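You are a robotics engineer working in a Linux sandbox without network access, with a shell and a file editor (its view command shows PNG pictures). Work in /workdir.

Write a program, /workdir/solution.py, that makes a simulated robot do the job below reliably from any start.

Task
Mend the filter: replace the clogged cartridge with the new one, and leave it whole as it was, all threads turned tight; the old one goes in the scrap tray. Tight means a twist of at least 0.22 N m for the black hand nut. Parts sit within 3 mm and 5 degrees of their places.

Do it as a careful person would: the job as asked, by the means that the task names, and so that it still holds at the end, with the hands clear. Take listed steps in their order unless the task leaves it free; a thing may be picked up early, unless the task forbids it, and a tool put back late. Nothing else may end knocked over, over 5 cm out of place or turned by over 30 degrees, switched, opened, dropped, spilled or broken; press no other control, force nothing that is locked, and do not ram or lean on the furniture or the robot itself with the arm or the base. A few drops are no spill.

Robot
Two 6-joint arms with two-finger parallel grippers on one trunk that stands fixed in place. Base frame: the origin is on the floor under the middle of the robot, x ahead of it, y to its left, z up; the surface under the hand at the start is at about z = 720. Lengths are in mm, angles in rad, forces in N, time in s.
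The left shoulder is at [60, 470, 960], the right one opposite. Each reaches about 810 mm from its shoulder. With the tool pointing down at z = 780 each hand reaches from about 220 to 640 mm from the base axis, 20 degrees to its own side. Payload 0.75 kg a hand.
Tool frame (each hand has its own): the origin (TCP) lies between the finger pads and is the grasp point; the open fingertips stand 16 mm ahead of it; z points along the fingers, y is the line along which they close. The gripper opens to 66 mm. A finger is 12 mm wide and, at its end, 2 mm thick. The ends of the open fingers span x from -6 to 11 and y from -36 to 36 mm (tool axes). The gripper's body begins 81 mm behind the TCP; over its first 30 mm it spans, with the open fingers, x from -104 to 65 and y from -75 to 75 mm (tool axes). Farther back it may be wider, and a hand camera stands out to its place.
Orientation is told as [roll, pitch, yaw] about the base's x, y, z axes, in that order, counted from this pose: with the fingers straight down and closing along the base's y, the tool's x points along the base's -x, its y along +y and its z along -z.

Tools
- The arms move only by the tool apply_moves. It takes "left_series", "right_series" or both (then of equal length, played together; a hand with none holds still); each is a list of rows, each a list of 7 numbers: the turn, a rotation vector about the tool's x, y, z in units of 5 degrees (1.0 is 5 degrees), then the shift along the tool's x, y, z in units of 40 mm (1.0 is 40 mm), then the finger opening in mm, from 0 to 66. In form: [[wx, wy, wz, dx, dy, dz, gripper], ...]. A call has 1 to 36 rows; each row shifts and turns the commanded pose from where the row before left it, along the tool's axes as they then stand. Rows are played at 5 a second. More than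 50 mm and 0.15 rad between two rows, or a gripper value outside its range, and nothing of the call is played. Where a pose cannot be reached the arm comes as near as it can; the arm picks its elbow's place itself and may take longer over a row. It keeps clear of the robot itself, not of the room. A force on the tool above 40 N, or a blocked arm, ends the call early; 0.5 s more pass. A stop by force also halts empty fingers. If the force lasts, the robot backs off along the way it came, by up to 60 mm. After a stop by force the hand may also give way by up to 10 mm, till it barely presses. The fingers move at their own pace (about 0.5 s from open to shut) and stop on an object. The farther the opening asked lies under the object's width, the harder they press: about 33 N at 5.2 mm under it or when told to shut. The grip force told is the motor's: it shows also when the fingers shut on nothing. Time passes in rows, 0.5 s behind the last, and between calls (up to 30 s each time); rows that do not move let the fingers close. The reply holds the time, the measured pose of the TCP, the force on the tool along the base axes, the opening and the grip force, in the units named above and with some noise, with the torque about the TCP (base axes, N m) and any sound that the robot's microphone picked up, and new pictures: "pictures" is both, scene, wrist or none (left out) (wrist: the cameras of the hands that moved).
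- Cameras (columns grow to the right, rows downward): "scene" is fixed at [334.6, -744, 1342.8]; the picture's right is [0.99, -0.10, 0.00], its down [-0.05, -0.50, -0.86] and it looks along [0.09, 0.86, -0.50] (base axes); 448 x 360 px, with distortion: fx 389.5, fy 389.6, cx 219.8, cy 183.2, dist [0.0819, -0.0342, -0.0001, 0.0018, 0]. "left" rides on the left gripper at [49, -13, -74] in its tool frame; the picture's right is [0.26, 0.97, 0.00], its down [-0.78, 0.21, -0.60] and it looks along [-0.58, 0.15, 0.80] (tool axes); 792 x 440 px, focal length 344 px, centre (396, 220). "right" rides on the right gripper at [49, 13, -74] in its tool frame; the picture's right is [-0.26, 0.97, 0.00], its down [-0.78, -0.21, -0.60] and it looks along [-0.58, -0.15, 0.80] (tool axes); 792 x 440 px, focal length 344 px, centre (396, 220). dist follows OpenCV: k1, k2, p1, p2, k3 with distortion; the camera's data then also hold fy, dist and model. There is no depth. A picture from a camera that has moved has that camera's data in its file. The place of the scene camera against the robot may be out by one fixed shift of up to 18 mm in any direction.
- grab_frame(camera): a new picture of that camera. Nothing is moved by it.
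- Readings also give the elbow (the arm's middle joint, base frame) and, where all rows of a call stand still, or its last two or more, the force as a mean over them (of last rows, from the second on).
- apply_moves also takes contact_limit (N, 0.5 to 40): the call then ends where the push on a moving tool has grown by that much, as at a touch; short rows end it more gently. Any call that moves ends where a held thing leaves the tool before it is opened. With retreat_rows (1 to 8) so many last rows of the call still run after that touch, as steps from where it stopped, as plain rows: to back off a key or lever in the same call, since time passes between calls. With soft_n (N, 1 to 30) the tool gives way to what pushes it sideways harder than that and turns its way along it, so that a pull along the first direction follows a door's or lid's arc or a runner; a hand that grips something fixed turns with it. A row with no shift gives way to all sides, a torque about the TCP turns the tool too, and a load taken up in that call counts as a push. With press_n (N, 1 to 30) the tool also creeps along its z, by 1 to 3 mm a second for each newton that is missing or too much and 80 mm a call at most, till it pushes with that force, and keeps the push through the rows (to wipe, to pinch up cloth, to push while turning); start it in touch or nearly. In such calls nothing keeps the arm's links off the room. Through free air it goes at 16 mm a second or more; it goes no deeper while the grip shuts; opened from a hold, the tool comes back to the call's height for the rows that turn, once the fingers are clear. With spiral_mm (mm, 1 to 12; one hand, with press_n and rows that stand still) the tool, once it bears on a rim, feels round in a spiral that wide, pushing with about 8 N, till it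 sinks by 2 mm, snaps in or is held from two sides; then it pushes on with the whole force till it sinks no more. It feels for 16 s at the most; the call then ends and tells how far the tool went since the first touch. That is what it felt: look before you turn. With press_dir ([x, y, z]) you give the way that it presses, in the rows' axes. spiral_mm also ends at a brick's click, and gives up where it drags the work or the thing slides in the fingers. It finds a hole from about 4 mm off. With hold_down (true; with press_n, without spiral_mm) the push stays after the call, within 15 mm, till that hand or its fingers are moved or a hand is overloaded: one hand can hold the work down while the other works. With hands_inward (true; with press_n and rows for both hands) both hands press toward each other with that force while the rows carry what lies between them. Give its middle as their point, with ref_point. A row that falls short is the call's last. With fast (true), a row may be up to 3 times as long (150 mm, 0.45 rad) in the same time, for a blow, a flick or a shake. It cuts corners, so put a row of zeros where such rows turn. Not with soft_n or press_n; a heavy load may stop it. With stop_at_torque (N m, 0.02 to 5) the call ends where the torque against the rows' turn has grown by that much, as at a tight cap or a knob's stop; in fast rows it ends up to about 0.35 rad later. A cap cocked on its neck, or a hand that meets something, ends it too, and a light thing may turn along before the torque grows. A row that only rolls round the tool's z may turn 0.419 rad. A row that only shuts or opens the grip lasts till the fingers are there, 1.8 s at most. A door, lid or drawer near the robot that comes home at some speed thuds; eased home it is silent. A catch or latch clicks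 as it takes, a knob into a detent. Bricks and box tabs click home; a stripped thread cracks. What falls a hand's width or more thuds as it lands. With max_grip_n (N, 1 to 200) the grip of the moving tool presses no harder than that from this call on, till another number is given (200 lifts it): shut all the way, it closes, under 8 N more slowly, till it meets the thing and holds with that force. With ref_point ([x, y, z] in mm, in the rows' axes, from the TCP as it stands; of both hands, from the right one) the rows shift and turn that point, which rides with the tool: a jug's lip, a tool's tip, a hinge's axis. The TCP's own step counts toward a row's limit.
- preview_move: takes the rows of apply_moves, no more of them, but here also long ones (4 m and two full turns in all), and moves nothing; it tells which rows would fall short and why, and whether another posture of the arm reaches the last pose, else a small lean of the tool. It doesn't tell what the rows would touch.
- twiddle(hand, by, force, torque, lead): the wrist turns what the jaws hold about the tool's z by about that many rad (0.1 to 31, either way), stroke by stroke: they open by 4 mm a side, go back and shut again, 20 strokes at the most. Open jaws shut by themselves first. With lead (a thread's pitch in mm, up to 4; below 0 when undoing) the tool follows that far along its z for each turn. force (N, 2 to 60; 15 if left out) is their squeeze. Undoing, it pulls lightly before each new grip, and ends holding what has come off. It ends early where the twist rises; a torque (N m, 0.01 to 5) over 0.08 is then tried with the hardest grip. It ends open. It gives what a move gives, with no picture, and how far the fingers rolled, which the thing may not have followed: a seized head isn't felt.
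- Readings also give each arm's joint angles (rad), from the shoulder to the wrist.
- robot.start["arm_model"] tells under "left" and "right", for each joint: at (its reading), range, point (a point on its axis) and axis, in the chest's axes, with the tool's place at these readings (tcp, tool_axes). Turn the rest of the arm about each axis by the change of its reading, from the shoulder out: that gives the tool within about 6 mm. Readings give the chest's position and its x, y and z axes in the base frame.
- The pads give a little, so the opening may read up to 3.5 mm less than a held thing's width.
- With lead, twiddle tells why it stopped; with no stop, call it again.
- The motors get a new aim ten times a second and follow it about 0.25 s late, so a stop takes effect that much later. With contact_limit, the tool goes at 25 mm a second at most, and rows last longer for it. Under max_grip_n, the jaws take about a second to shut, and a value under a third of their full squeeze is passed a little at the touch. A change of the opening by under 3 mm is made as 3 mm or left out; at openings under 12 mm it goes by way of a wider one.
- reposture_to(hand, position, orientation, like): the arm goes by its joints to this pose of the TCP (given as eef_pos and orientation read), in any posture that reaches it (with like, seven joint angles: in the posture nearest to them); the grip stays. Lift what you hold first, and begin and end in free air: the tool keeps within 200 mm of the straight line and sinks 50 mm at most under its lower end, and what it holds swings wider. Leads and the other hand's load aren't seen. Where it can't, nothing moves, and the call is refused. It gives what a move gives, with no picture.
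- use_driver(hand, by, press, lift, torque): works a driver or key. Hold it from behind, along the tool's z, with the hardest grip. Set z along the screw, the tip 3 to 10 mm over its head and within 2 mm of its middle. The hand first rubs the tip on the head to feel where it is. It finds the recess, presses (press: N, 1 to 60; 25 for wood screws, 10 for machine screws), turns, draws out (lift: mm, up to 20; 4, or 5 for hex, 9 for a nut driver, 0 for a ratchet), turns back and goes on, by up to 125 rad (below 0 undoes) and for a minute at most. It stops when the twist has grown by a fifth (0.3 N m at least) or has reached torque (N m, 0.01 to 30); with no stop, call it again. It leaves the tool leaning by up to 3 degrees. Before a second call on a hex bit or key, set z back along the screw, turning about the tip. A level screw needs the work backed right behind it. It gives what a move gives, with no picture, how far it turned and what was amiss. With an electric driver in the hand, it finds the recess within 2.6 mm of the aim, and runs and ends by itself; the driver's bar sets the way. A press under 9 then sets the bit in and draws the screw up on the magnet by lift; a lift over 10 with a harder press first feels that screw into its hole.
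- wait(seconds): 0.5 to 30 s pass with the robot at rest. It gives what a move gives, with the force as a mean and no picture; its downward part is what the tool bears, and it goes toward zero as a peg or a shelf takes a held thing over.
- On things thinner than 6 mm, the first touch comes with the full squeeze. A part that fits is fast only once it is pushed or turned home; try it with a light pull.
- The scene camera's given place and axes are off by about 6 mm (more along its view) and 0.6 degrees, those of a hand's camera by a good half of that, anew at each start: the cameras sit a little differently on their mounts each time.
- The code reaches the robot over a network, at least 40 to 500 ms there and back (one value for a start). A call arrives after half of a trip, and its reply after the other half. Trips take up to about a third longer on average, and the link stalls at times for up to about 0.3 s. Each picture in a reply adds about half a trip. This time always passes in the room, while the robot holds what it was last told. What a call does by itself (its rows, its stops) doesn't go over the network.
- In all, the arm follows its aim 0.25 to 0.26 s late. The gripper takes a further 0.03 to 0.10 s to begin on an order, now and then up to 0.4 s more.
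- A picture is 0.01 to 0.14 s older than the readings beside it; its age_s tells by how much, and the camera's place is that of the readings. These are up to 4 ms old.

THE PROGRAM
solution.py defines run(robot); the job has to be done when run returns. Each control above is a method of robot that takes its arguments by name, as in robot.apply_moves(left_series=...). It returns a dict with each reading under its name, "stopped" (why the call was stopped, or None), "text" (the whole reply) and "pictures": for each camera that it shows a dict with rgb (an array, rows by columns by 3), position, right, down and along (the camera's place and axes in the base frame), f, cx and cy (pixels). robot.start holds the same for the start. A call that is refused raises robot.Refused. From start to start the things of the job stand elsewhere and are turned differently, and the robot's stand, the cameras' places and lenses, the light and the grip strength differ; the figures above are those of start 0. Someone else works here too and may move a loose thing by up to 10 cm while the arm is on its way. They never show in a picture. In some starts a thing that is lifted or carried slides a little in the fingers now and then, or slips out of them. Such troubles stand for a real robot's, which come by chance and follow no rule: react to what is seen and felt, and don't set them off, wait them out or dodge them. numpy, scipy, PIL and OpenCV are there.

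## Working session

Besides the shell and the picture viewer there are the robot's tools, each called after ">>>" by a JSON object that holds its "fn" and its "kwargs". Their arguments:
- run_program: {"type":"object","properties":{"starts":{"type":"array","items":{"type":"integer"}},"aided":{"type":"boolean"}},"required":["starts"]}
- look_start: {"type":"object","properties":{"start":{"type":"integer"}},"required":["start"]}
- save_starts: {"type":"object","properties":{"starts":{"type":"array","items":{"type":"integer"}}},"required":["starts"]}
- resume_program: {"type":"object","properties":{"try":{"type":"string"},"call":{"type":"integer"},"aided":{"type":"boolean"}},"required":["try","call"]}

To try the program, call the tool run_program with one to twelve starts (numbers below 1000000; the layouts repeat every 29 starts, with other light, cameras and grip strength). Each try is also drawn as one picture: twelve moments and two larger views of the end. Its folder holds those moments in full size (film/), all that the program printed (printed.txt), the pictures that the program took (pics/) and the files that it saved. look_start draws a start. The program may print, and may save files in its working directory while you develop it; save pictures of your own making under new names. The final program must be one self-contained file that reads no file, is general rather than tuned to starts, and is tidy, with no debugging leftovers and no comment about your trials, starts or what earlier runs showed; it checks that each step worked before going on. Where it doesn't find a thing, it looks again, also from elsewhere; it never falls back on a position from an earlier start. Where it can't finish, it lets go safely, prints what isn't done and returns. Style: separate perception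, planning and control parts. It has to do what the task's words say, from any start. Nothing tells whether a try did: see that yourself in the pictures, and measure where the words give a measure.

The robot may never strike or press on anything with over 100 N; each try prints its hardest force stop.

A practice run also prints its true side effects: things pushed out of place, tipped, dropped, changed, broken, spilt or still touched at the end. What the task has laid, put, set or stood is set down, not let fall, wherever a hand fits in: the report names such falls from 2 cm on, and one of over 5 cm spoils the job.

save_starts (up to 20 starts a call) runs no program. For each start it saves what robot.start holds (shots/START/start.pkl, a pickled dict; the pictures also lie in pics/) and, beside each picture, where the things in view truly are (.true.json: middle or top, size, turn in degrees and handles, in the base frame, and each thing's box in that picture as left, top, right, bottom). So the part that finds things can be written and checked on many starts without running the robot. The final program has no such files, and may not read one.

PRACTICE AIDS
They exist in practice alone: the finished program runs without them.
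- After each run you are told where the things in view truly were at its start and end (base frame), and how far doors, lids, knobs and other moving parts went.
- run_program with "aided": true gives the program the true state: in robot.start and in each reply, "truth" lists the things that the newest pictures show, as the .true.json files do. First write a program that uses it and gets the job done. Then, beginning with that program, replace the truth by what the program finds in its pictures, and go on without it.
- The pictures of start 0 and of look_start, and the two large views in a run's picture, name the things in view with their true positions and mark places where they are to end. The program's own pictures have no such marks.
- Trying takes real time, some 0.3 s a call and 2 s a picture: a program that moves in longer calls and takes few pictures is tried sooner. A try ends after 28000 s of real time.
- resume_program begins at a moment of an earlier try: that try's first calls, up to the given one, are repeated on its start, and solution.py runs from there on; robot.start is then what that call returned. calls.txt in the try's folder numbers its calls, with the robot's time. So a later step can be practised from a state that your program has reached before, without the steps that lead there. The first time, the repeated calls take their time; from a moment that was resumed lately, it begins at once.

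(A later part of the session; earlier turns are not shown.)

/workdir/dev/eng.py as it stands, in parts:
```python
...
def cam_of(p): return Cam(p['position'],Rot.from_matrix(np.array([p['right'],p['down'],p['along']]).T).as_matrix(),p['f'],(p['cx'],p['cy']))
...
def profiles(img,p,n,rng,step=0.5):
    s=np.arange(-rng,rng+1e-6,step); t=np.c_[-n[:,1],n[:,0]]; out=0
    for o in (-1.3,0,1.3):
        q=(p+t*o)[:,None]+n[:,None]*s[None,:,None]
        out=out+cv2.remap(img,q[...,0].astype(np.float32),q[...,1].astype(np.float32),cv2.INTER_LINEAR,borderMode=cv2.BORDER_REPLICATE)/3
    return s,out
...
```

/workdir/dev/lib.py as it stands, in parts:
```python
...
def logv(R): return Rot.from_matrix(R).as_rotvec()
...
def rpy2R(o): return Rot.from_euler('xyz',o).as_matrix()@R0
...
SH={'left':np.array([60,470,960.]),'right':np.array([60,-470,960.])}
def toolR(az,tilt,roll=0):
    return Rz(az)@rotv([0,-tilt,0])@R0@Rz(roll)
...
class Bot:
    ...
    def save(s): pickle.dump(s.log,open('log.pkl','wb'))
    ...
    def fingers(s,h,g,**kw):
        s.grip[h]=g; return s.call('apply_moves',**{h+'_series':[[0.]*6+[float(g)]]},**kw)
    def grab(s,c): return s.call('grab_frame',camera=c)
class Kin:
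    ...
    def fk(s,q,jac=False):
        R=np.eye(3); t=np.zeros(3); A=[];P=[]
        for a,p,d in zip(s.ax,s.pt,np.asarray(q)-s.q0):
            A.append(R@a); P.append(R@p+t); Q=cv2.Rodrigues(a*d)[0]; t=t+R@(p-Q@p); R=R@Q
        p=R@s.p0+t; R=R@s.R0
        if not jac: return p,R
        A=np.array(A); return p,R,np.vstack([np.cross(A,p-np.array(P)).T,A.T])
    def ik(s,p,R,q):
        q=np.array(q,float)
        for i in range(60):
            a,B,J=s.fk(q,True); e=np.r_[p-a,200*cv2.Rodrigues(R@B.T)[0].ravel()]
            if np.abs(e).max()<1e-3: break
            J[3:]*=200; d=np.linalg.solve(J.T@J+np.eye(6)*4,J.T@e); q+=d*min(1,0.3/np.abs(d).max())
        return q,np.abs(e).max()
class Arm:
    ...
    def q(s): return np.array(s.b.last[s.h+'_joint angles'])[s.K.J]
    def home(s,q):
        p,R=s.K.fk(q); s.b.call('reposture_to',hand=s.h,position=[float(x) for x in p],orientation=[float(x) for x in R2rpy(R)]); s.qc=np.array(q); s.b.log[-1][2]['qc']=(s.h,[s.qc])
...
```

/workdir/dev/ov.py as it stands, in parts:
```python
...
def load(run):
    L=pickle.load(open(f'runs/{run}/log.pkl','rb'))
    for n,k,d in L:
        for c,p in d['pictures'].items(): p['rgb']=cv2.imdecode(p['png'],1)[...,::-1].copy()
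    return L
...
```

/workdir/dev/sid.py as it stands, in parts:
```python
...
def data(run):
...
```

View /workdir/dev/m.png

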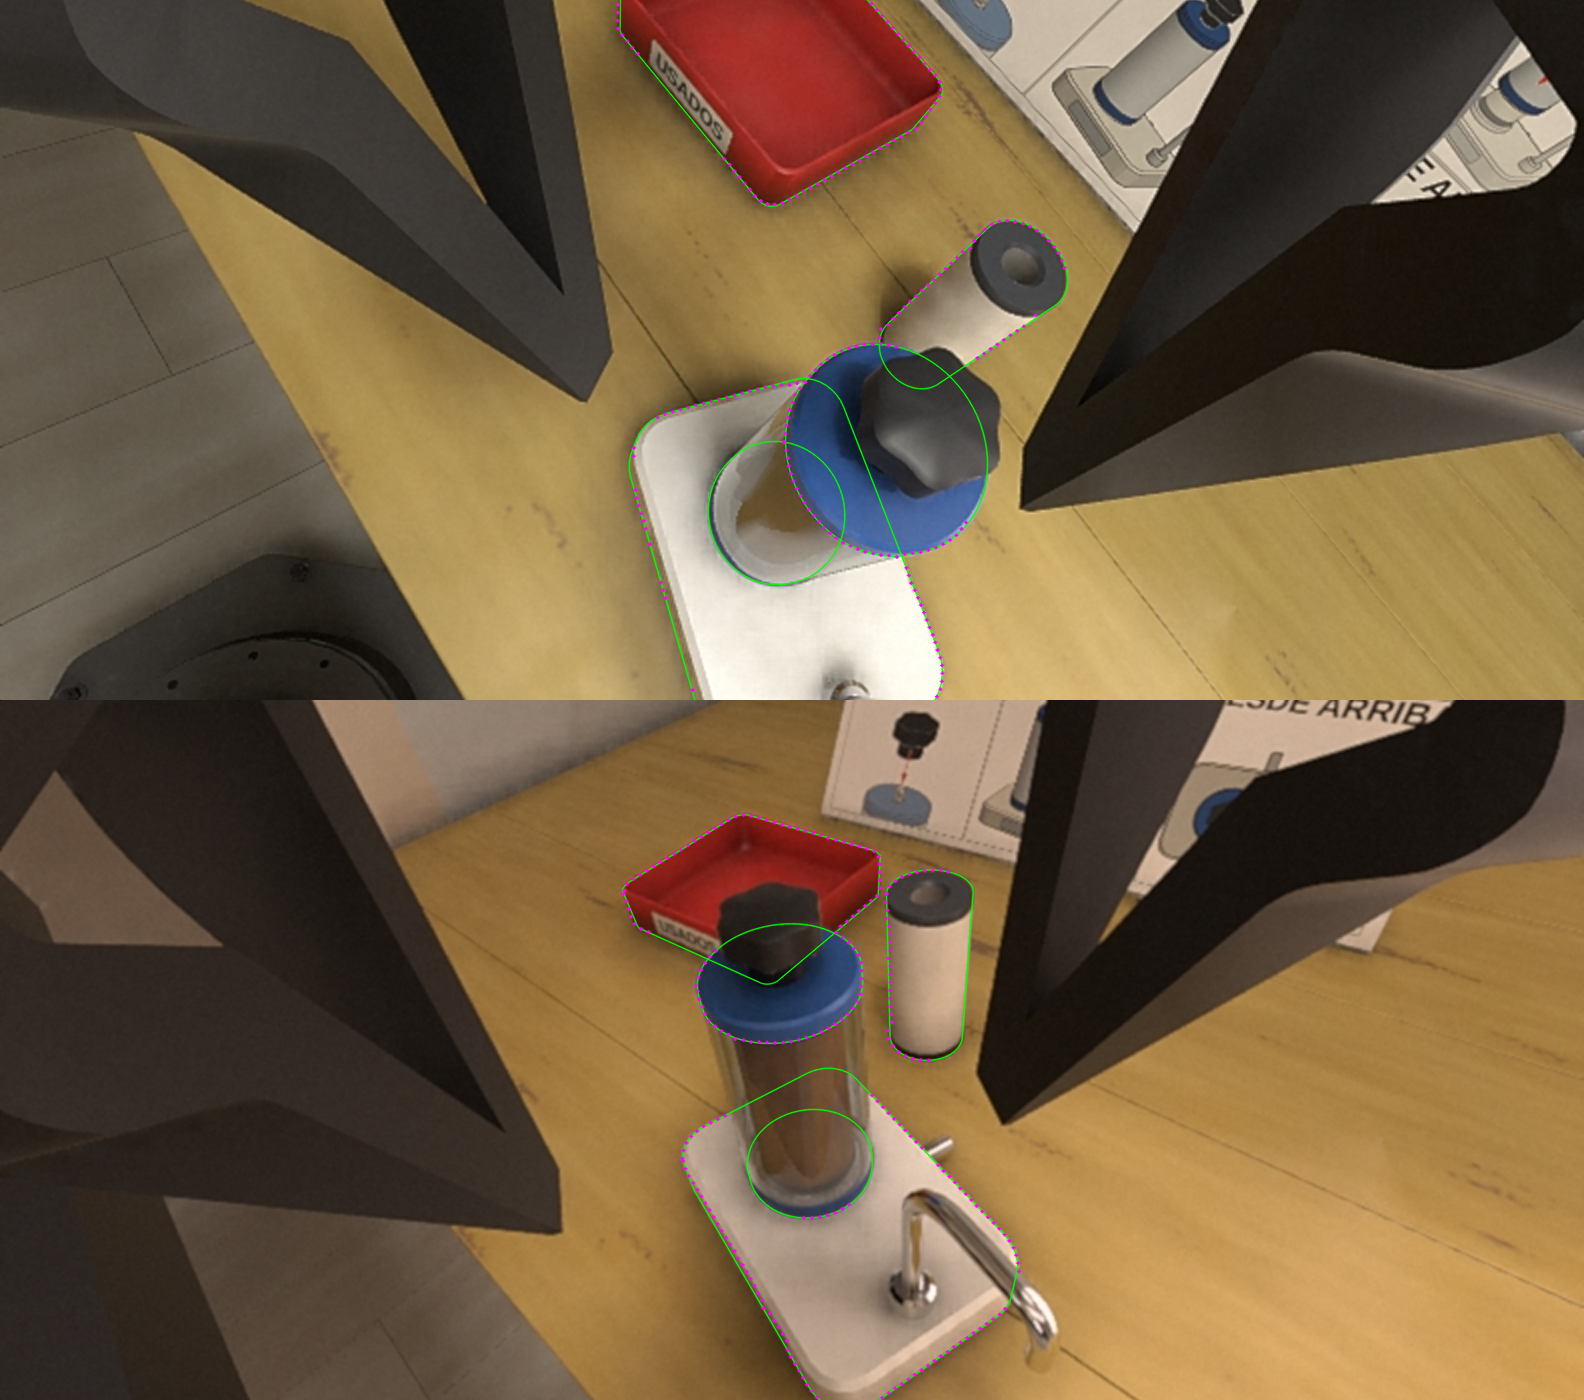

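```bash
cd /workdir; cat > dev/cal.py <<'E'
import sys; sys.path.insert(0,'dev'); from eng import *
from scipy.optimize import least_squares
C=pickle.load(open('dev/cams_%s.pkl'%sys.argv[1],'rb'))
def grav(K,q):
    p,R,J=K.fk(q,True); Jw=J[:3]-np.cross(J[3:].T,R[:,2]*110).T
    return -Jw[2]/1000
SETS=[]
for run in sorted({c['run'] for c in C}):
    L=pickle.load(open(f'runs/{run}/log.pkl','rb'))
    for h in SH:
        K=Kin(L[0][2],h); S=[]; qs=[(i,np.array(d[h+'_joint angles'])[K.J]) for i,(n,k,d) in enumerate(L) if h+'_eef_pos' in d]
        for c in C:
            if c['run']!=run or c['h']!=h or c['med']>.25: continue
            j=max(n for n,(i,q) in enumerate(qs) if i<=c['i']); d=L[qs[j][0]][2]; p=L[c['i']][2]['pictures'][h]; cam=cam_of(p)
            pr,Rr=np.array(d[h+'_eef_pos']),rpy2R(d[h+'_orientation']); q=K.ik(pr,Rr,qs[j][1])[0]; _,_,J=K.fk(q,True)
            Jc=J.copy(); Jc[:3]+=np.cross(J[3:].T,cam.pos-pr).T; Jc[:3]/=1000
            e=np.r_[c['pos']-cam.pos,1000*logv(c['R']@cam.R.T)]
            sg=np.zeros(6)
            for a,b in zip(qs[:j],qs[1:j+1]): sg=np.clip(sg+(b[1]-a[1])/.005,-1,1)
            S.append(dict(e=e,Jc=Jc,q=q,g=grav(K,q),sg=sg,R=Rr,pos=cam.pos,cov=c['cov']*.3+np.diag([.3,.3,.3,1,1,1])**2,p=pr))
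        SETS.append((run,h,S))
def design(s,terms):
    A=[];n=[]
    if 'off' in terms: A.append(s['Jc'][:,:5]); n+=['o%d'%j for j in range(5)]
    if 'mount' in terms: M=np.zeros((6,6)); M[:3,:3]=s['R']; M[3:,3:]=s['R']; A.append(M); n+=['mx','my','mz','ma','mb','mc']
    if 'flex' in terms: A.append((s['Jc']*s['g'])[:,[1,2,4]]); n+=['f1','f2','f4']
    if 'flex3' in terms: A.append((s['Jc']*s['g'])[:,[3]]); n+=['f3']
    if 'back' in terms: A.append(s['Jc']*s['sg']); n+=['b%d'%j for j in range(6)]
    if 'gsign' in terms: A.append((s['Jc']*np.tanh(s['g']/.01))[:,[3,4]]); n+=['s3','s4']
    if 'scale' in terms: A.append(s['Jc']*(s['q']-[.8,.5,1.2,0,1,0])); n+=['k%d'%j for j in range(6)]
    if 'base' in terms: M=np.eye(6); M[:3,3:]=np.cross(np.eye(3),s['pos']-[60,0,960]).T/1000; A.append(M[:,:5]); n+=['X','Y','Z','A','B']
    return np.hstack(A),n
if __name__=='__main__':
  for terms in sys.argv[2:]:
    terms=terms.split(','); print('==',terms)
    for run,h,S in SETS:
        W=[np.linalg.cholesky(np.linalg.inv(s['cov'])).T for s in S]
        A=np.vstack([w@design(s,terms)[0] for w,s in zip(W,S)]); y=np.concatenate([w@s['e'] for w,s in zip(W,S)])
        c=np.linalg.solve(A.T@A+np.eye(A.shape[1])*1e-4,A.T@y); r=np.array([s['e']-design(s,terms)[0]@c for s in S])
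        print(run,h,len(S),'raw',np.sqrt(np.mean([s['e']**2 for s in S],0)).round(0),'res',r.std(0).round(1),'chi',np.std(y-A@c).round(2))
        print('    ',' '.join('%s %.1f'%x for x in zip(design(S[0],terms)[1],c)))
E
python3 dev/cal.py 007_start20 off,mount off,mount,flex off,mount,flex,back off,mount,flex,flex3,back,gsign,base
```

```text
== ['off', 'mount']
007_start20 left 25 raw [ 2.  4.  1. 36. 16. 20.] res [0.8 0.8 1.1 2.7 1.9 2.7] chi 2.18
     o0 8.6 o1 14.3 o2 -7.3 o3 -34.4 o4 9.1 mx -2.1 my -3.8 mz -4.3 ma 0.3 mb 7.1 mc -34.2
007_start20 right 26 raw [ 5.  3.  9. 61. 46. 46.] res [0.6 1.1 1.  1.5 1.6 1.6] chi 2.24
     o0 15.9 o1 19.9 o2 -13.7 o3 -68.6 o4 20.0 mx -3.3 my -2.0 mz 3.8 ma 4.4 mb 6.6 mc -12.3
007_start25 left 23 raw [ 5.  6.  1. 17. 22. 72.] res [0.9 0.7 0.6 1.3 1.8 3.2] chi 1.57
     o0 -1.4 o1 -10.4 o2 18.2 o3 12.0 o4 -26.5 mx 6.4 my 5.1 mz -0.7 ma 3.3 mb -0.8 mc 79.3
007_start25 right 25 raw [ 4.  3.  2. 13. 38. 24.] res [0.4 0.4 0.5 2.2 2.2 1.8] chi 1.41
     o0 20.3 o1 5.1 o2 -1.2 o3 -40.8 o4 -18.7 mx 1.9 my 0.3 mz -3.5 ma 5.0 mb 1.5 mc 10.6
== ['off', 'mount', 'flex']
007_start20 left 25 raw [ 2.  4.  1. 36. 16. 20.] res [0.8 0.9 1.  2.7 2.1 2.5] chi 2.02
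     o0 8.4 o1 19.6 o2 -27.0 o3 -33.8 o4 9.2 mx -2.0 my -3.8 mz -4.0 ma -0.4 mb 7.8 mc -33.9 f1 -11.3 f2 61.9 f4 81.6
007_start20 right 26 raw [ 5.  3.  9. 61. 46. 46.] res [0.7 1.2 0.6 1.7 1.5 1.5] chi 1.98
     o0 15.8 o1 35.2 o2 -30.4 o3 -68.7 o4 20.1 mx -3.1 my -1.9 mz 3.0 ma 4.2 mb 5.9 mc -12.1 f1 -27.5 f2 51.9 f4 -37.9
007_start25 left 23 raw [ 5.  6.  1. 17. 22. 72.] res [0.9 0.7 0.6 1.2 1.9 3.2] chi 1.55
     o0 -1.4 o1 -14.6 o2 19.4 o3 11.9 o4 -26.8 mx 6.4 my 5.1 mz -0.5 ma 3.5 mb -0.5 mc 79.3 f1 7.0 f2 -3.5 f4 34.6
007_start25 right 25 raw [ 4.  3.  2. 13. 38. 24.] res [0.4 0.4 0.4 2.2 2.  1.8] chi 1.35
     o0 20.4 o1 9.7 o2 -20.1 o3 -41.2 o4 -16.8 mx 2.0 my 0.4 mz -3.9 ma 4.8 mb 1.4 mc 10.9 f1 -9.4 f2 62.5 f4 -105.8
== ['off', 'mount', 'flex', 'back']
007_start20 left 25 raw [ 2.  4.  1. 36. 16. 20.] res [0.8 0.8 0.9 2.7 2.1 2.5] chi 1.98
     o0 8.5 o1 21.4 o2 -30.7 o3 -34.0 o4 9.1 mx -1.9 my -3.9 mz -4.2 ma -0.2 mb 7.8 mc -34.0 f1 -15.4 f2 72.6 f4 68.4 b0 -0.5 b1 0.9 b2 0.6 b3 -0.1 b4 0.4 b5 -0.3
007_start20 right 26 raw [ 5.  3.  9. 61. 46. 46.] res [0.6 1.1 0.6 1.6 1.4 1.7] chi 1.88
     o0 15.9 o1 36.9 o2 -31.5 o3 -68.7 o4 19.4 mx -3.0 my -2.0 mz 2.4 ma 4.5 mb 5.9 mc -11.9 f1 -28.2 f2 53.6 f4 -62.1 b0 -1.0 b1 0.0 b2 0.7 b3 0.2 b4 0.6 b5 -0.5
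007_start25 left 23 raw [ 5.  6.  1. 17. 22. 72.] res [0.9 0.7 0.6 1.4 1.9 2.9] chi 1.5
     o0 -1.4 o1 -13.7 o2 21.9 o3 12.0 o4 -26.9 mx 6.4 my 5.1 mz -0.6 ma 3.4 mb -0.7 mc 79.3 f1 5.8 f2 -11.9 f4 36.8 b0 -0.2 b1 -0.0 b2 -0.3 b3 -0.6 b4 -0.1 b5 0.6
007_start25 right 25 raw [ 4.  3.  2. 13. 38. 24.] res [0.4 0.4 0.4 1.9 1.9 1.9] chi 1.3
     o0 20.5 o1 10.7 o2 -23.5 o3 -41.3 o4 -16.7 mx 1.9 my 0.4 mz -4.0 ma 4.8 mb 1.2 mc 11.1 f1 -11.7 f2 74.2 f4 -126.5 b0 -0.1 b1 0.3 b2 0.0 b3 0.1 b4 -1.0 b5 0.0
== ['off', 'mount', 'flex', 'flex3', 'back', 'gsign', 'base']
007_start20 left 25 raw [ 2.  4.  1. 36. 16. 20.] res [0.5 0.5 0.5 1.5 0.9 1.6] chi 0.94
     o0 9.7 o1 23.5 o2 -0.3 o3 -24.8 o4 7.3 mx -1.9 my -3.6 mz -4.0 ma 5.3 mb 7.2 mc -34.1 f1 -3.1 f2 3.0 f4 53.9 f3 -26.2 b0 -0.2 b1 -0.5 b2 -0.2 b3 -0.2 b4 -0.3 b5 0.3 s3 0.5 s4 -0.6 X 2.9 Y -0.4 Z 1.0 A -3.5 B -20.4
007_start20 right 26 raw [ 5.  3.  9. 61. 46. 46.] res [0.3 0.3 0.3 0.9 0.7 1. ] chi 0.77
     o0 19.3 o1 11.1 o2 0.9 o3 -62.2 o4 16.2 mx -2.5 my -2.2 mz 5.3 ma 1.5 mb 5.4 mc -9.6 f1 -6.9 f2 -1.3 f4 -9.5 f3 82.7 b0 -0.0 b1 -0.3 b2 -0.1 b3 -0.2 b4 -0.1 b5 -0.1 s3 -1.7 s4 0.2 X 3.9 Y 1.9 Z -1.7 A -7.8 B -6.2
007_start25 left 23 raw [ 5.  6.  1. 17. 22. 72.] res [0.7 0.4 0.4 1.2 1.7 2.7] chi 1.18
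     o0 -2.8 o1 2.3 o2 12.5 o3 14.7 o4 -22.3 mx 6.2 my 5.3 mz -1.2 ma 3.8 mb -0.7 mc 80.7 f1 -9.5 f2 -26.3 f4 71.8 f3 84.7 b0 -0.2 b1 0.3 b2 0.0 b3 -0.3 b4 -0.3 b5 0.5 s3 -1.3 s4 -0.2 X -1.6 Y 1.9 Z -1.2 A 1.8 B -2.3
007_start25 right 25 raw [ 4.  3.  2. 13. 38. 24.] res [0.3 0.3 0.3 0.5 0.6 1.6] chi 0.61
     o0 9.0 o1 5.8 o2 -10.8 o3 -34.1 o4 -3.6 mx 2.2 my -1.2 mz -2.9 ma 3.2 mb 2.0 mc -2.8 f1 1.0 f2 9.1 f4 30.6 f3 -52.6 b0 -0.0 b1 0.0 b2 0.2 b3 -0.3 b4 -0.4 b5 -0.3 s3 0.8 s4 -11.8 X -4.3 Y 1.8 Z -2.0 A -3.3 B -2.7
```

```bash
cd /workdir; cat > dev/e6.py <<'E'
def run(robot):
    b=Bot(robot)
    try:
        for h in SH:
            a=Arm(b,h); s=np.sign(SH[h][1]); q0=a.K.ik(np.array([330,s*330,950.]),toolR(0,0),a.q())[0]; a.home(q0)
            for g in (66,50,35,20,0,66):
                b.fingers(h,g); b.grab(h)
    finally: b.save()
E
cat dev/lib.py dev/e6.py > solution.py
```

```text
(no output)
```

>>> {"fn": "run_program", "kwargs": {"starts": [25,28], "aided": true}}

```text
start 25: the program ran to its end; ended at 23 s after 26 calls; force stops 0; side effects: none; picture: runs/009_start25/film.png
truly, at the start (base frame, mm): water filter base middle [388.0, -113.0, 797.0], turned -107.0 degrees; new cartridge middle [519.0, -47.0, 770.0], turned -173.0 degrees; clear filter housing middle [392.0, -69.0, 805.0], turned -107.0 degrees; black hand nut middle [392.0, -69.0, 877.0], turned -107.0 degrees; clogged cartridge middle [392.0, -69.0, 804.0], turned -107.0 degrees; filter scrap top [560.0, 140.0, 724.0], turned -87.0 degrees; scrap tray middle [560.0, 140.0, 737.0], turned -87.0 degrees
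truly, at the end (base frame, mm): water filter base middle [388.0, -113.0, 797.0], turned -107.0 degrees; new cartridge middle [519.0, -47.0, 770.0], turned -173.0 degrees; clear filter housing middle [392.0, -69.0, 805.0], turned -107.0 degrees; clogged cartridge middle [392.0, -69.0, 804.0], turned -107.0 degrees; scrap tray middle [560.0, 140.0, 737.0], turned -87.0 degrees

start 28: the program ran to its end; ended at 22 s after 26 calls; force stops 0; side effects: none; picture: runs/009_start28/film.png
truly, at the start (base frame, mm): water filter base middle [367.0, -34.0, 797.0], turned -77.0 degrees; new cartridge middle [504.0, -272.0, 770.0], turned -164.0 degrees; clear filter housing middle [349.0, 5.0, 805.0], turned -77.0 degrees; black hand nut middle [349.0, 5.0, 877.0], turned -77.0 degrees; clogged cartridge middle [349.0, 5.0, 804.0], turned -77.0 degrees; filter scrap top [560.0, 190.0, 724.0], turned -87.0 degrees; scrap tray middle [560.0, 190.0, 737.0], turned -87.0 degrees
truly, at the end (base frame, mm): water filter base middle [367.0, -34.0, 797.0], turned -77.0 degrees; new cartridge middle [504.0, -272.0, 770.0], turned -164.0 degrees; clear filter housing middle [349.0, 5.0, 805.0], turned -77.0 degrees; black hand nut middle [349.0, 5.0, 877.0], turned -77.0 degrees; clogged cartridge middle [349.0, 5.0, 804.0], turned -77.0 degrees; filter scrap top [560.0, 190.0, 724.0], turned -87.0 degrees; scrap tray middle [560.0, 190.0, 737.0], turned -87.0 degrees
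```

```bash
cd /workdir; python3 - <<'E'
import cv2,numpy as np,glob
F=sorted(glob.glob('runs/009_start25/pics/*_right.png'))[1:]
ims=[(255*(cv2.imread(f)[::-1,::-1]/255.)**0.55).astype(np.uint8) for f in (F[0],F[2],F[4],F[1])]
for im in ims:
    for x in range(0,792,50): cv2.putText(im,str(x),(x,436),0,0.3,(0,255,0)); cv2.line(im,(x,420),(x,440),(0,255,0))
    for y in range(0,440,50): cv2.putText(im,str(y),(2,y+9),0,0.3,(0,255,0)); cv2.line(im,(0,y),(20,y),(0,255,0))
cv2.imwrite('dev/m.png',np.vstack([np.hstack(ims[:2]),np.hstack(ims[2:])]))
E
```

```text
(no output)
```

View /workdir/dev/m.png

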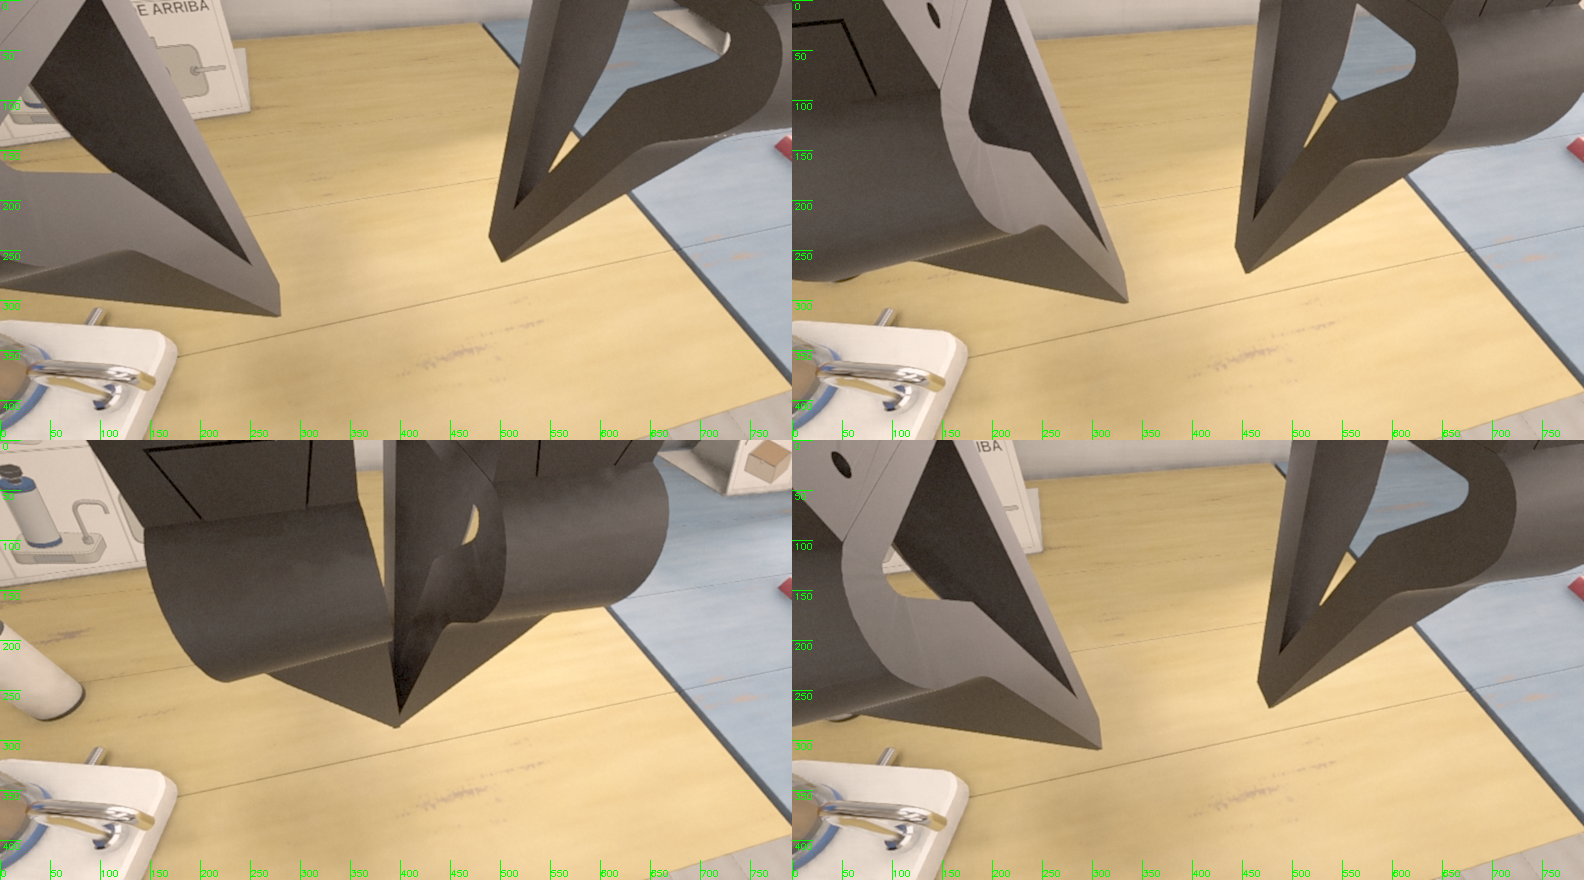

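```bash
cd /workdir; cat > dev/fing.py <<'E'
import sys; sys.path.insert(0,'dev'); from eng import *
from scipy.optimize import least_squares
def toolcam(d,p,h):
    c=cam_of(p); R=rpy2R(d[h+'_orientation']); return Cam(R.T@(c.pos-d[h+'_eef_pos']),R.T@c.R)
V=[]; 
for s in range(29):
    d=pickle.load(open(f'shots/{s}/start.pkl','rb'))
    for h in SH: V.append(dict(id=(s,h),h=h,gap=d[h+'_finger_gap'],rgb=d['pictures'][h]['rgb'],tc=toolcam(d,d['pictures'][h],h)))
for h in SH:
    print(h,np.mean([v['tc'].pos for v in V if v['h']==h],0),np.std([v['tc'].pos for v in V if v['h']==h],0)); Rm=Rot.from_matrix([v['tc'].R for v in V if v['h']==h]); print(np.round(Rm.mean().as_matrix().T,4).tolist(),(Rm*Rm.mean().inv()).as_rotvec().std(0)*1000)
NOM={h:Cam(np.mean([v['tc'].pos for v in V if v['h']==h],0),Rot.from_matrix([v['tc'].R for v in V if v['h']==h]).mean().as_matrix()) for h in SH}
for s in (25,28):
    for n,k,d in load(f'009_start{s}')[1:]:
        if 'left_eef_pos' in d: last=d
        for h,p in d['pictures'].items():
            if last[h+'_finger_gap']>30: V.append(dict(id=(s,h),h=h,gap=last[h+'_finger_gap'],rgb=p['rgb']))
c=NOM['right']
def ray(u,v): return c.R@np.array([(791-u+.5-396)/343.8,(439-v+.5-220)/343.8,1])
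def hit(u,v,y): r=ray(u,v); X=c.pos+r*(y-c.pos[1])/r[1]; return X
print('far B,C,D',hit(280,317,33),hit(279,285,33),hit(150,78,33),hit(280,317,-33),hit(336,302,-17.5))
print('near B,C,D',hit(502,262,-33),hit(489,237,-33),hit(520,60,-33),hit(502,262,33),hit(455,273,17.5))
pickle.dump((V,NOM),open('dev/fv.pkl','wb'))
E
python3 dev/fing.py
```

```text
left [ 48.51 -12.8  -74.52] [0.38 0.33 0.15]
[[0.2558, 0.9667, -0.0], [-0.776, 0.2053, -0.5964], [-0.5766, 0.1526, 0.8027]] [1.14 1.04 1.05]
right [ 48.59  12.72 -73.73] [0.4  0.41 0.17]
[[-0.2559, 0.9667, 0.0002], [-0.7759, -0.2053, -0.5965], [-0.5766, -0.1528, 0.8026]] [1.24 1.13 0.91]
far B,C,D [ 9.6 33.  11.9] [-0.29 33.   13.16] [  0.3   33.   -48.78] [ 136.49  -33.   -266.78] [ 254.63  -17.5  -522.06]
near B,C,D [  5.61 -33.    20.12] [ -4.14 -33.    20.23] [-15.91 -33.   -33.54] [  67.66   33.   -115.36] [ 55.42  17.5  -88.59]
```

```bash
cd /workdir; cat > dev/fing2.py <<'E'
import sys; sys.path.insert(0,'dev'); from eng import *
from scipy.optimize import least_squares
V,NOM=pickle.load(open('dev/fv.pkl','rb'))
# points (x, outward y, z): A lower rear, B, C, D upper rear
P0=np.array([[14,12,-18],[7,1,16],[-3,0,16],[-9,0,-25.]])
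def poly(P,gap,side): return np.c_[P[:,0],side*(gap/2+P[:,1]),P[:,2]]
def camv(h,x): c=NOM[h]; return Cam(c.pos+x[:3],rod(x[3:]/1000)@c.R)
def meas(v,P,x,rng):
    cam=camv(v['h'],x); out=[]; img=cv2.GaussianBlur(v['rgb'].astype(np.float32),(0,0),.7).mean(2); lg=np.log(img+25)
    for side in (1,-1):
        X=poly(P[int(side*NOM[v['h']].pos[1]>0)],v['gap'],side); px=cam.px(X)
        for k in range(3):
            d=px[k+1]-px[k]; Ln=np.linalg.norm(d); fr=np.arange(4,Ln-3,5 if k!=1 else 2)/Ln; p=px[k]+d*fr[:,None]; n=np.array([d[1],-d[0]])/Ln; n*=np.sign(n@(px[k]/2+px[k+1]/2-px.mean(0))); n=np.tile(n,(len(p),1))
            if not len(p): continue
            s,pr=profiles(lg if rng>3 else img,p,n,rng+1); g=pr[:,2:]-pr[:,:-2]; s=s[1:-1]; i=np.clip(g.argmax(1),1,len(s)-2); r=np.arange(len(i)); a,b,c=g[r,i-1],g[r,i],g[r,i+1]
            off=s[i]+.5*np.clip((a-c)/(2*np.minimum(a-2*b+c,-1e-6)),-1,1); ok=(b>(.06 if rng>3 else 6))&(np.abs(off)<rng)&(p>3).all(1)&(p<[788,436]).all(1)
            out.append((side,k,fr[ok],(p+n*off[:,None])[ok],n[ok]))
    return out
def res(v,M,P,x):
    cam=camv(v['h'],x); o=[]
    for side,k,fr,p,n in M:
        X=poly(P[int(side*NOM[v['h']].pos[1]>0)],v['gap'],side); o.append(((cam.px(X[k]+(X[k+1]-X[k])*fr[:,None])-p)*n).sum(1))
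    return np.concatenate(o)
# start from hand-picked lines of one camera
pick={66:{1:[(0,290),(280,317),(279,285),(150,78)],-1:[(700,147),(502,262),(489,237),(520,60)]},35:{1:[(125,262),(336,302),(333,272),(215,5)],-1:[(650,155),(455,273),(443,247),(468,10)]}}
def f(z):
    P=z[:12].reshape(4,3); cam=camv('right',z[12:]); o=[]
    for g,S in pick.items():
        for side,pts in S.items():
            q=np.array([791,439])-np.array(pts); px=cam.px(poly(P,g,side)); o+=list((px[1:3]-q[1:3]).ravel())
            for a,b in((0,1),(3,2)): d=q[a]-q[b]; o.append(np.array([d[1],-d[0]])@(px[a]-q[b])/np.linalg.norm(d))
    return np.r_[o,(P[:,2]-P0[:,2])*3,(P-P0).ravel()/10,z[12:]/[2,2,2,5,5,5]]
z=least_squares(f,np.r_[P0.ravel(),np.zeros(6)]); print(z.x[:12].reshape(4,3),z.x[12:],z.fun[:24].std())
P=np.array([z.x[:12].reshape(4,3)]*2); Pi=P.copy(); X={v['id']:np.zeros(6) for v in V}; pr=np.array([2,2,2,5,5,5.])
for it,rng in enumerate((25,20,12,8,5,4,2.5,2,2,2,2)):
    H=np.zeros((24,24));b=np.zeros(24); sc=max(.5,rng/4); allr=[]
    for id in X:
        vs=[v for v in V if v['id']==id]; Ms=[meas(v,P,X[id],rng) for v in vs]; R=lambda P,x:np.concatenate([res(v,M,P,x) for v,M in zip(vs,Ms)])
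        for k in range(3):
            r=R(P,X[id]); Jc=np.array([(R(P,X[id]+d*.01)-r)/.01 for d in np.eye(6)]).T; w=1/(1+(r/sc)**2)/sc**2/8; A=Jc.T@(Jc*w[:,None])+np.diag(pr**-2); bc=Jc.T@(w*r)+X[id]/pr**2
            if k<2: X[id]=X[id]-np.linalg.solve(A,bc)
        J=np.array([(R(P+d.reshape(2,4,3)*.01,X[id])-r)/.01 for d in np.eye(24)]).T; B=Jc.T@(J*w[:,None]); H+=J.T@(J*w[:,None])-B.T@np.linalg.solve(A,B); b+=J.T@(w*r)-B.T@np.linalg.solve(A,bc); allr.append(np.median(np.abs(r)))
    pp=np.tile([[3,3,.05],[3,3,3],[3,3,3],[3,3,.05]],(2,1)).ravel(); T=np.c_[np.eye(12),-np.eye(12)]
    if it>1: P=P-np.linalg.solve(H+np.diag(pp**-2.)+T.T@T,b+(P-Pi).ravel()/pp**2+T.T@T@P.ravel()).reshape(2,4,3)
print(P,np.round(allr,2)); XX=np.array(list(X.values())); print(XX.mean(0),XX.std(0),np.abs(XX).max(0))
for id in [(20,'left'),(20,'right'),(25,'left'),(25,'right')]: print(id,X[id])
E
python3 dev/fing2.py
```

```text
[[ 15.23  12.58 -17.96]
 [  7.32  -0.04  16.02]
 [ -2.1   -0.44  15.87]
 [-17.68   5.01 -24.91]] [ 0.25 -1.78 -0.94 -6.12 -0.36  3.65] 1.2747588987015475
[[[ 15.14  15.47 -17.96]
  [  8.59   0.03  15.43]
  [ -1.29  -0.4   14.56]
  [-15.73   3.72 -24.91]]

 [[ 15.23  15.9  -17.96]
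  [  8.79   0.35  15.73]
  [ -1.16  -0.01  14.56]
  [-15.62   3.99 -24.91]]] [0.09 0.13 0.08 0.08 0.09 0.1  0.06 0.09 0.08 0.09 0.07 0.05 0.11 0.08 0.06 0.14 0.09 0.1  0.05 0.17 0.09 0.08 0.08 0.08 0.06 0.06 0.07 0.17 0.08 0.19 0.06 0.05 0.1  0.08 0.08 0.08 0.07 0.06 0.06
 0.1  0.11 0.06 0.06 0.12 0.06 0.34 0.08 0.1  0.1  0.04 0.07 0.08 0.06 0.23 0.09 0.1  0.12 0.1 ]
[-0.06  0.06  0.01  0.37 -0.02 -0.16] [2.68 1.79 2.84 2.46 1.94 3.32] [ 6.45  5.45  7.32  7.5   5.44 14.07]
(20, 'left') [-1.11 -1.87 -4.3   2.92  1.61  1.98]
(20, 'right') [-2.25 -1.51  4.14  0.1   3.19  1.69]
(25, 'left') [ 5.6   0.68 -1.83  2.89 -1.98 -4.06]
(25, 'right') [ 1.97 -0.9  -3.26  2.46  0.87 -1.84]
```

```bash
cd /workdir; cat > dev/chk.py <<'E'
import sys; sys.path.insert(0,'dev'); from eng import *; from sid import data
for run in ['007_start20','007_start25']:
  L=pickle.load(open(f'runs/{run}/log.pkl','rb'))
  for h in SH:
    X=[]
    for n,k,d in L:
        if h in d['pictures'] and h+'_eef_pos' in d:
            c=cam_of(d['pictures'][h]); R=rpy2R(d[h+'_orientation']); X.append(np.r_[R.T@(c.pos-d[h+'_eef_pos']),1000*logv(R.T@c.R)])
    X=np.array(X); print(h,X[0],X[1:].mean(0),X[1:].std(0))
  print([(n,list(d)) for n,k,d in L if n=='grab_frame'][:1])
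  K,D=data(run); byt={d['clock']:d for n,k,d in L if 'left_eef_pos' in d}
  for h in SH:
    X=D[h][2:]; E=np.array([1000*(d['q']-d['Q'][-1]) for d in X]); T=[];G=[]
    for d in X:
        r=byt[d['t']]; J=d['J']; Jw=J[:3]-np.cross(J[3:].T,d['R'][:,2]*199.7).T; T.append(Jw.T@r[h+'_ft_force']/1000+J[3:].T@r[h+'_wrist_torque']); G.append(-(J[:3]-np.cross(J[3:].T,d['R'][:,2]*110).T)[2]/1000)
    T=np.array(T);G=np.array(G); dq=np.diff([d['q'] for d in X],axis=0)
    for j in range(6):
        m=np.r_[False,np.abs(dq[:,j])>.012]; s=np.r_[0,np.sign(dq[:,j])]; A=np.c_[G[:,j]+(j in(0,5)),-s][m]
        ce=np.linalg.lstsq(A,E[m,j],rcond=None)[0]; ct=np.linalg.lstsq(A,T[m,j],rcond=None)[0]
        print('  ',j,'err: sag,band',ce,'tau',ct,'sd',(T[m,j]-A@ct).std().round(2),end=';')
    print()
E
python3 dev/chk.py
```

```text
left [  47.9  -12.9  -74.3 -542.8 -418.1 1264.7] [  48.4  -12.4  -74.5 -543.1 -419.  1264.9] [0.3 0.2 0.2 0.8 0.7 0.5]
right [  49.1   12.7  -73.6 -449.3 -581.5 1760.5] [  48.9   13.   -73.9 -448.1 -582.4 1760.2] [0.1 0.3 0.2 0.9 0.8 0.5]
[('grab_frame', ['stopped', 'text', 'taken', 'truth', 'pictures'])]
   0 err: sag,band [-0.3  3. ] tau [-0.   0.1] sd 0.24;   1 err: sag,band [35.5 11.8] tau [1.3 2.1] sd 0.33;   2 err: sag,band [22.7  8.9] tau [0.  1.1] sd 0.31;   3 err: sag,band [188.4   3.7] tau [0.3 0.1] sd 0.03;   4 err: sag,band [107.1   5.4] tau [-0.   0.3] sd 0.04;   5 err: sag,band [-0.2  4. ] tau [-0. -0.] sd 0.06;
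   0 err: sag,band [0.5 0.8] tau [0.  0.1] sd 0.23;   1 err: sag,band [40.6 12.7] tau [1.5 2.5] sd 0.55;   2 err: sag,band [31.1  7.8] tau [-0.2  0.9] sd 0.52;   3 err: sag,band [96.5  2.8] tau [-0.3  0.1] sd 0.04;   4 err: sag,band [19.1  5. ] tau [-0.2  0.3] sd 0.16;   5 err: sag,band [-0.   2.8] tau [0. 0.] sd 0.05;
left [  48.1  -13.2  -74.5 -543.3 -417.8 1264.5] [  48.2  -12.8  -74.5 -543.7 -418.6 1263.4] [0.3 0.4 0.1 0.7 0.6 0.5]
right [  49.    13.   -73.6 -448.1 -583.6 1758.2] [  48.7   13.1  -73.8 -448.4 -581.8 1758.9] [0.2 0.5 0.1 0.9 0.8 0.6]
[('grab_frame', ['stopped', 'text', 'taken', 'truth', 'pictures'])]
   0 err: sag,band [1.2 2. ] tau [0.  0.1] sd 0.2;   1 err: sag,band [38.2 15.7] tau [1.2 2.4] sd 0.43;   2 err: sag,band [30.7  9.1] tau [-0.1  0.9] sd 0.45;   3 err: sag,band [160.7   3.3] tau [0.2 0.1] sd 0.04;   4 err: sag,band [45.9  4.7] tau [-1.4  0.2] sd 0.07;   5 err: sag,band [0.8 4. ] tau [0. 0.] sd 0.04;
   0 err: sag,band [1.2 1.9] tau [-0.1  0.2] sd 0.21;   1 err: sag,band [39.5 10.2] tau [1.  1.8] sd 0.45;   2 err: sag,band [19.6  7.3] tau [0.2 1.4] sd 0.31;   3 err: sag,band [89.   3.3] tau [0.8 0.1] sd 0.05;   4 err: sag,band [53.7  4.3] tau [-0.   0.3] sd 0.08;   5 err: sag,band [1.1 2.8] tau [-0. -0.] sd 0.06;
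```

>>> {"fn": "save_starts", "kwargs": {"starts": [29,58,87,116,1003,2017,3456,5001,7777,9012,12345,20002,31337,44444,55001,123456,234567,345678,777001,999999]}}

```text
shots/29: start.pkl, pics/000_scene.true.json, pics/000_right.true.json, pics/000_left.true.json
shots/58: start.pkl, pics/000_scene.true.json, pics/000_right.true.json, pics/000_left.true.json
shots/87: start.pkl, pics/000_scene.true.json, pics/000_right.true.json, pics/000_left.true.json
shots/116: start.pkl, pics/000_scene.true.json, pics/000_right.true.json, pics/000_left.true.json
shots/1003: start.pkl, pics/000_scene.true.json, pics/000_right.true.json, pics/000_left.true.json
shots/2017: start.pkl, pics/000_scene.true.json, pics/000_right.true.json, pics/000_left.true.json
shots/3456: start.pkl, pics/000_scene.true.json, pics/000_right.true.json, pics/000_left.true.json
shots/5001: start.pkl, pics/000_scene.true.json, pics/000_right.true.json, pics/000_left.true.json
shots/7777: start.pkl, pics/000_scene.true.json, pics/000_right.true.json, pics/000_left.true.json
shots/9012: start.pkl, pics/000_scene.true.json, pics/000_right.true.json, pics/000_left.true.json
shots/12345: start.pkl, pics/000_scene.true.json, pics/000_right.true.json, pics/000_left.true.json
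shots/20002: start.pkl, pics/000_scene.true.json, pics/000_right.true.json, pics/000_left.true.json
shots/31337: start.pkl, pics/000_scene.true.json, pics/000_right.true.json, pics/000_left.true.json
shots/44444: start.pkl, pics/000_scene.true.json, pics/000_right.true.json, pics/000_left.true.json
shots/55001: start.pkl, pics/000_scene.true.json, pics/000_right.true.json, pics/000_left.true.json
shots/123456: start.pkl, pics/000_scene.true.json, pics/000_right.true.json, pics/000_left.true.json
shots/234567: start.pkl, pics/000_scene.true.json, pics/000_right.true.json, pics/000_left.true.json
shots/345678: start.pkl, pics/000_scene.true.json, pics/000_right.true.json, pics/000_left.true.json
shots/777001: start.pkl, pics/000_scene.true.json, pics/000_right.true.json, pics/000_left.true.json
shots/999999: start.pkl, pics/000_scene.true.json, pics/000_right.true.json, pics/000_left.true.json
```

```bash
cd /workdir; cat > dev/col.py <<'E'
import sys,json,glob; sys.path.insert(0,'dev'); from eng import *
rows={}
for s in sorted(int(x) for x in os.listdir('shots')):
    d=pickle.load(open(f'shots/{s}/start.pkl','rb')); sc=d['pictures']['scene']
    if s>=29:
        T={t['name']:t for t in json.load(open(f'shots/{s}/pics/000_scene.true.json'))['things']}
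        print(s,s%29,sc['model'],sc['position'],sc['f'],sc['dist'][:2],d['pictures']['left']['f'],'dist' in d['pictures']['left'],T['clear filter housing']['centre'],T['new cartridge']['centre'])
    for c,p in d['pictures'].items():
        x=cv2.GaussianBlur(p['rgb'].astype(np.float32),(0,0),1)+6; u=np.log(x[...,2]/x[...,1]); v=np.log(x[...,0]/x[...,1]); l=x[...,1]
        wood=(u<-.45)&(v>0)&(v<.5)&(l>50); w=np.array([np.median(u[wood]),np.median(v[wood]),np.median(l[wood])]); rows.setdefault('wood',[]).append(np.r_[w,wood.mean(),u[wood].std(),v[wood].std()])
        for t in json.load(open(f'shots/{s}/pics/000_{c}.true.json'))['things']:
            if 'box' not in t: continue
            a,b,e,f=t['box']; U,Vv,Lm=u[b:f,a:e].ravel(),v[b:f,a:e].ravel(),l[b:f,a:e].ravel()/w[2]
            if len(U)<300: continue
            def add(k,m):
                if m.sum()>15: rows.setdefault(k,[]).append([np.median(U[m])-w[0],np.median(Vv[m])-w[1],np.median(Lm[m])])
            if t['name']=='clear filter housing': add('blue',(U-Vv>.5))
            if t['name']=='scrap tray': add('red',Vv>.7)
            if t['name']=='water filter base': add('slab',(Lm>1)&(U>w[0]+.3))
            if t['name']=='new cartridge': add('paper',(Lm>.9)&(U>w[0]+.25)); add('cap',(Lm<.7)&(U>w[0]+.45))
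            if t['name']=='black hand nut': add('nut',(Lm<.6)&(U-Vv<.2)&(U>w[0]+.4))
for k,r in rows.items(): print(k,len(r),'\n',np.percentile(r,[0,5,50,95,100],axis=0).T)
E
python3 dev/col.py
```

```text
29 0 radial [ 270.9 -549.9 1571.5] 399.8 [ 0.08 -0.03] 343.8 False [485.0, -136.0, 805.0] [315.0, -67.0, 770.0]
58 0 radial [ 276.4 -669.9 1445.8] 478.9 [ 0.08 -0.03] 343.8 False [485.0, -136.0, 805.0] [315.0, -67.0, 770.0]
87 0 radial [ 225.2 -665.9 1436.1] 478.9 [ 0.08 -0.03] 343.8 False [485.0, -136.0, 805.0] [315.0, -67.0, 770.0]
116 0 radial [ 331.1 -580.2 1553.9] 478.9 [ 0.08 -0.03] 343.8 False [485.0, -136.0, 805.0] [315.0, -67.0, 770.0]
1003 17 radial [ 257.1 -778.6 1408.7] 432.0 [ 0.08 -0.03] 343.8 False [412.0, -143.0, 805.0] [536.0, -413.0, 770.0]
2017 16 radial [-135.  -534.  1854.3] 478.9 [ 0.08 -0.03] 343.8 False [382.0, 17.0, 805.0] [451.0, -216.0, 770.0]
3456 5 radial [ 219.  -832.9 1573.8] 478.9 [ 0.08 -0.03] 343.8 False [526.0, 114.0, 805.0] [413.0, -91.0, 770.0]
5001 13 radial [-288.8 -412.2 1204.4] 460.7 [ 0.08 -0.03] 343.8 False [369.0, -190.0, 805.0] [373.0, -46.0, 770.0]
7777 5 radial [ 159.6 -953.8 1283.1] 478.9 [ 0.08 -0.03] 343.8 False [526.0, 114.0, 805.0] [413.0, -91.0, 770.0]
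9012 22 radial [ 151.6 -770.  1686.1] 478.9 [ 0.08 -0.03] 343.8 False [454.0, 40.0, 805.0] [289.0, -64.0, 770.0]
12345 20 radial [   71.  -1033.4  1603.1] 478.9 [ 0.08 -0.03] 343.8 False [369.0, 6.0, 805.0] [523.0, -115.0, 770.0]
20002 21 radial [ -89.4 -449.8 1234.6] 478.9 [ 0.08 -0.03] 343.8 False [423.0, 53.0, 805.0] [532.0, -149.0, 770.0]
31337 17 radial [ 269.9 -413.2 1698.8] 351.2 [ 0.08 -0.03] 343.8 False [412.0, -143.0, 805.0] [536.0, -413.0, 770.0]
44444 16 radial [-145.8 -453.  1891.8] 478.9 [ 0.08 -0.03] 343.8 False [382.0, 17.0, 805.0] [451.0, -216.0, 770.0]
55001 17 radial [ 184.  -951.7 1736.5] 478.9 [ 0.08 -0.03] 343.8 False [412.0, -143.0, 805.0] [536.0, -413.0, 770.0]
123456 3 radial [  48.1  -69.9 2044.8] 478.9 [ 0.08 -0.03] 343.8 False [376.0, -31.0, 805.0] [464.0, -263.0, 770.0]
234567 15 radial [ 218.9 -563.  1414. ] 411.2 [ 0.08 -0.03] 343.8 False [531.0, 105.0, 805.0] [562.0, -261.0, 770.0]
345678 27 radial [ 104.3 -592.9 1435.2] 478.9 [ 0.08 -0.03] 343.8 False [454.0, -113.0, 805.0] [687.0, -171.0, 770.0]
777001 4 radial [  39.7  649.  1330.1] 478.9 [ 0.08 -0.03] 343.8 False [432.0, 65.0, 805.0] [541.0, -156.0, 770.0]
999999 21 radial [ 152.2 -494.6 1427.7] 430.0 [ 0.08 -0.03] 343.8 False [423.0, 53.0, 805.0] [532.0, -149.0, 770.0]
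wood 147 
 [[ -0.62  -0.59  -0.54  -0.51  -0.48]
 [  0.14   0.16   0.2    0.24   0.28]
 [ 97.74 110.54 136.23 164.63 183.57]
 [  0.1    0.22   0.33   0.42   0.46]
 [  0.02   0.03   0.04   0.05   0.07]
 [  0.01   0.01   0.02   0.03   0.08]]
slab 142 
 [[ 0.4   0.43  0.46  0.49  0.54]
 [-0.2  -0.16 -0.14 -0.12 -0.11]
 [ 1.05  1.09  1.28  1.61  1.79]]
paper 109 
 [[ 0.25  0.28  0.33  0.39  0.52]
 [-0.18 -0.09 -0.06 -0.03 -0.03]
 [ 0.94  0.98  1.11  1.39  1.75]]
cap 103 
 [[ 0.47  0.48  0.51  0.54  0.55]
 [-0.19 -0.18 -0.15 -0.12 -0.1 ]
 [ 0.3   0.41  0.54  0.66  0.68]]
blue 119 
 [[ 0.81  0.9   0.97  1.02  1.04]
 [-0.72 -0.69 -0.59 -0.47 -0.4 ]
 [ 0.24  0.27  0.5   0.73  0.82]]
nut 81 
 [[ 0.44  0.45  0.49  0.52  0.53]
 [-0.16 -0.15 -0.13 -0.1  -0.09]
 [ 0.17  0.23  0.36  0.49  0.52]]
red 111 
 [[0.07 0.24 0.4  0.42 0.44]
 [0.66 0.82 0.93 1.   1.03]
 [0.19 0.22 0.33 0.45 0.49]]
```

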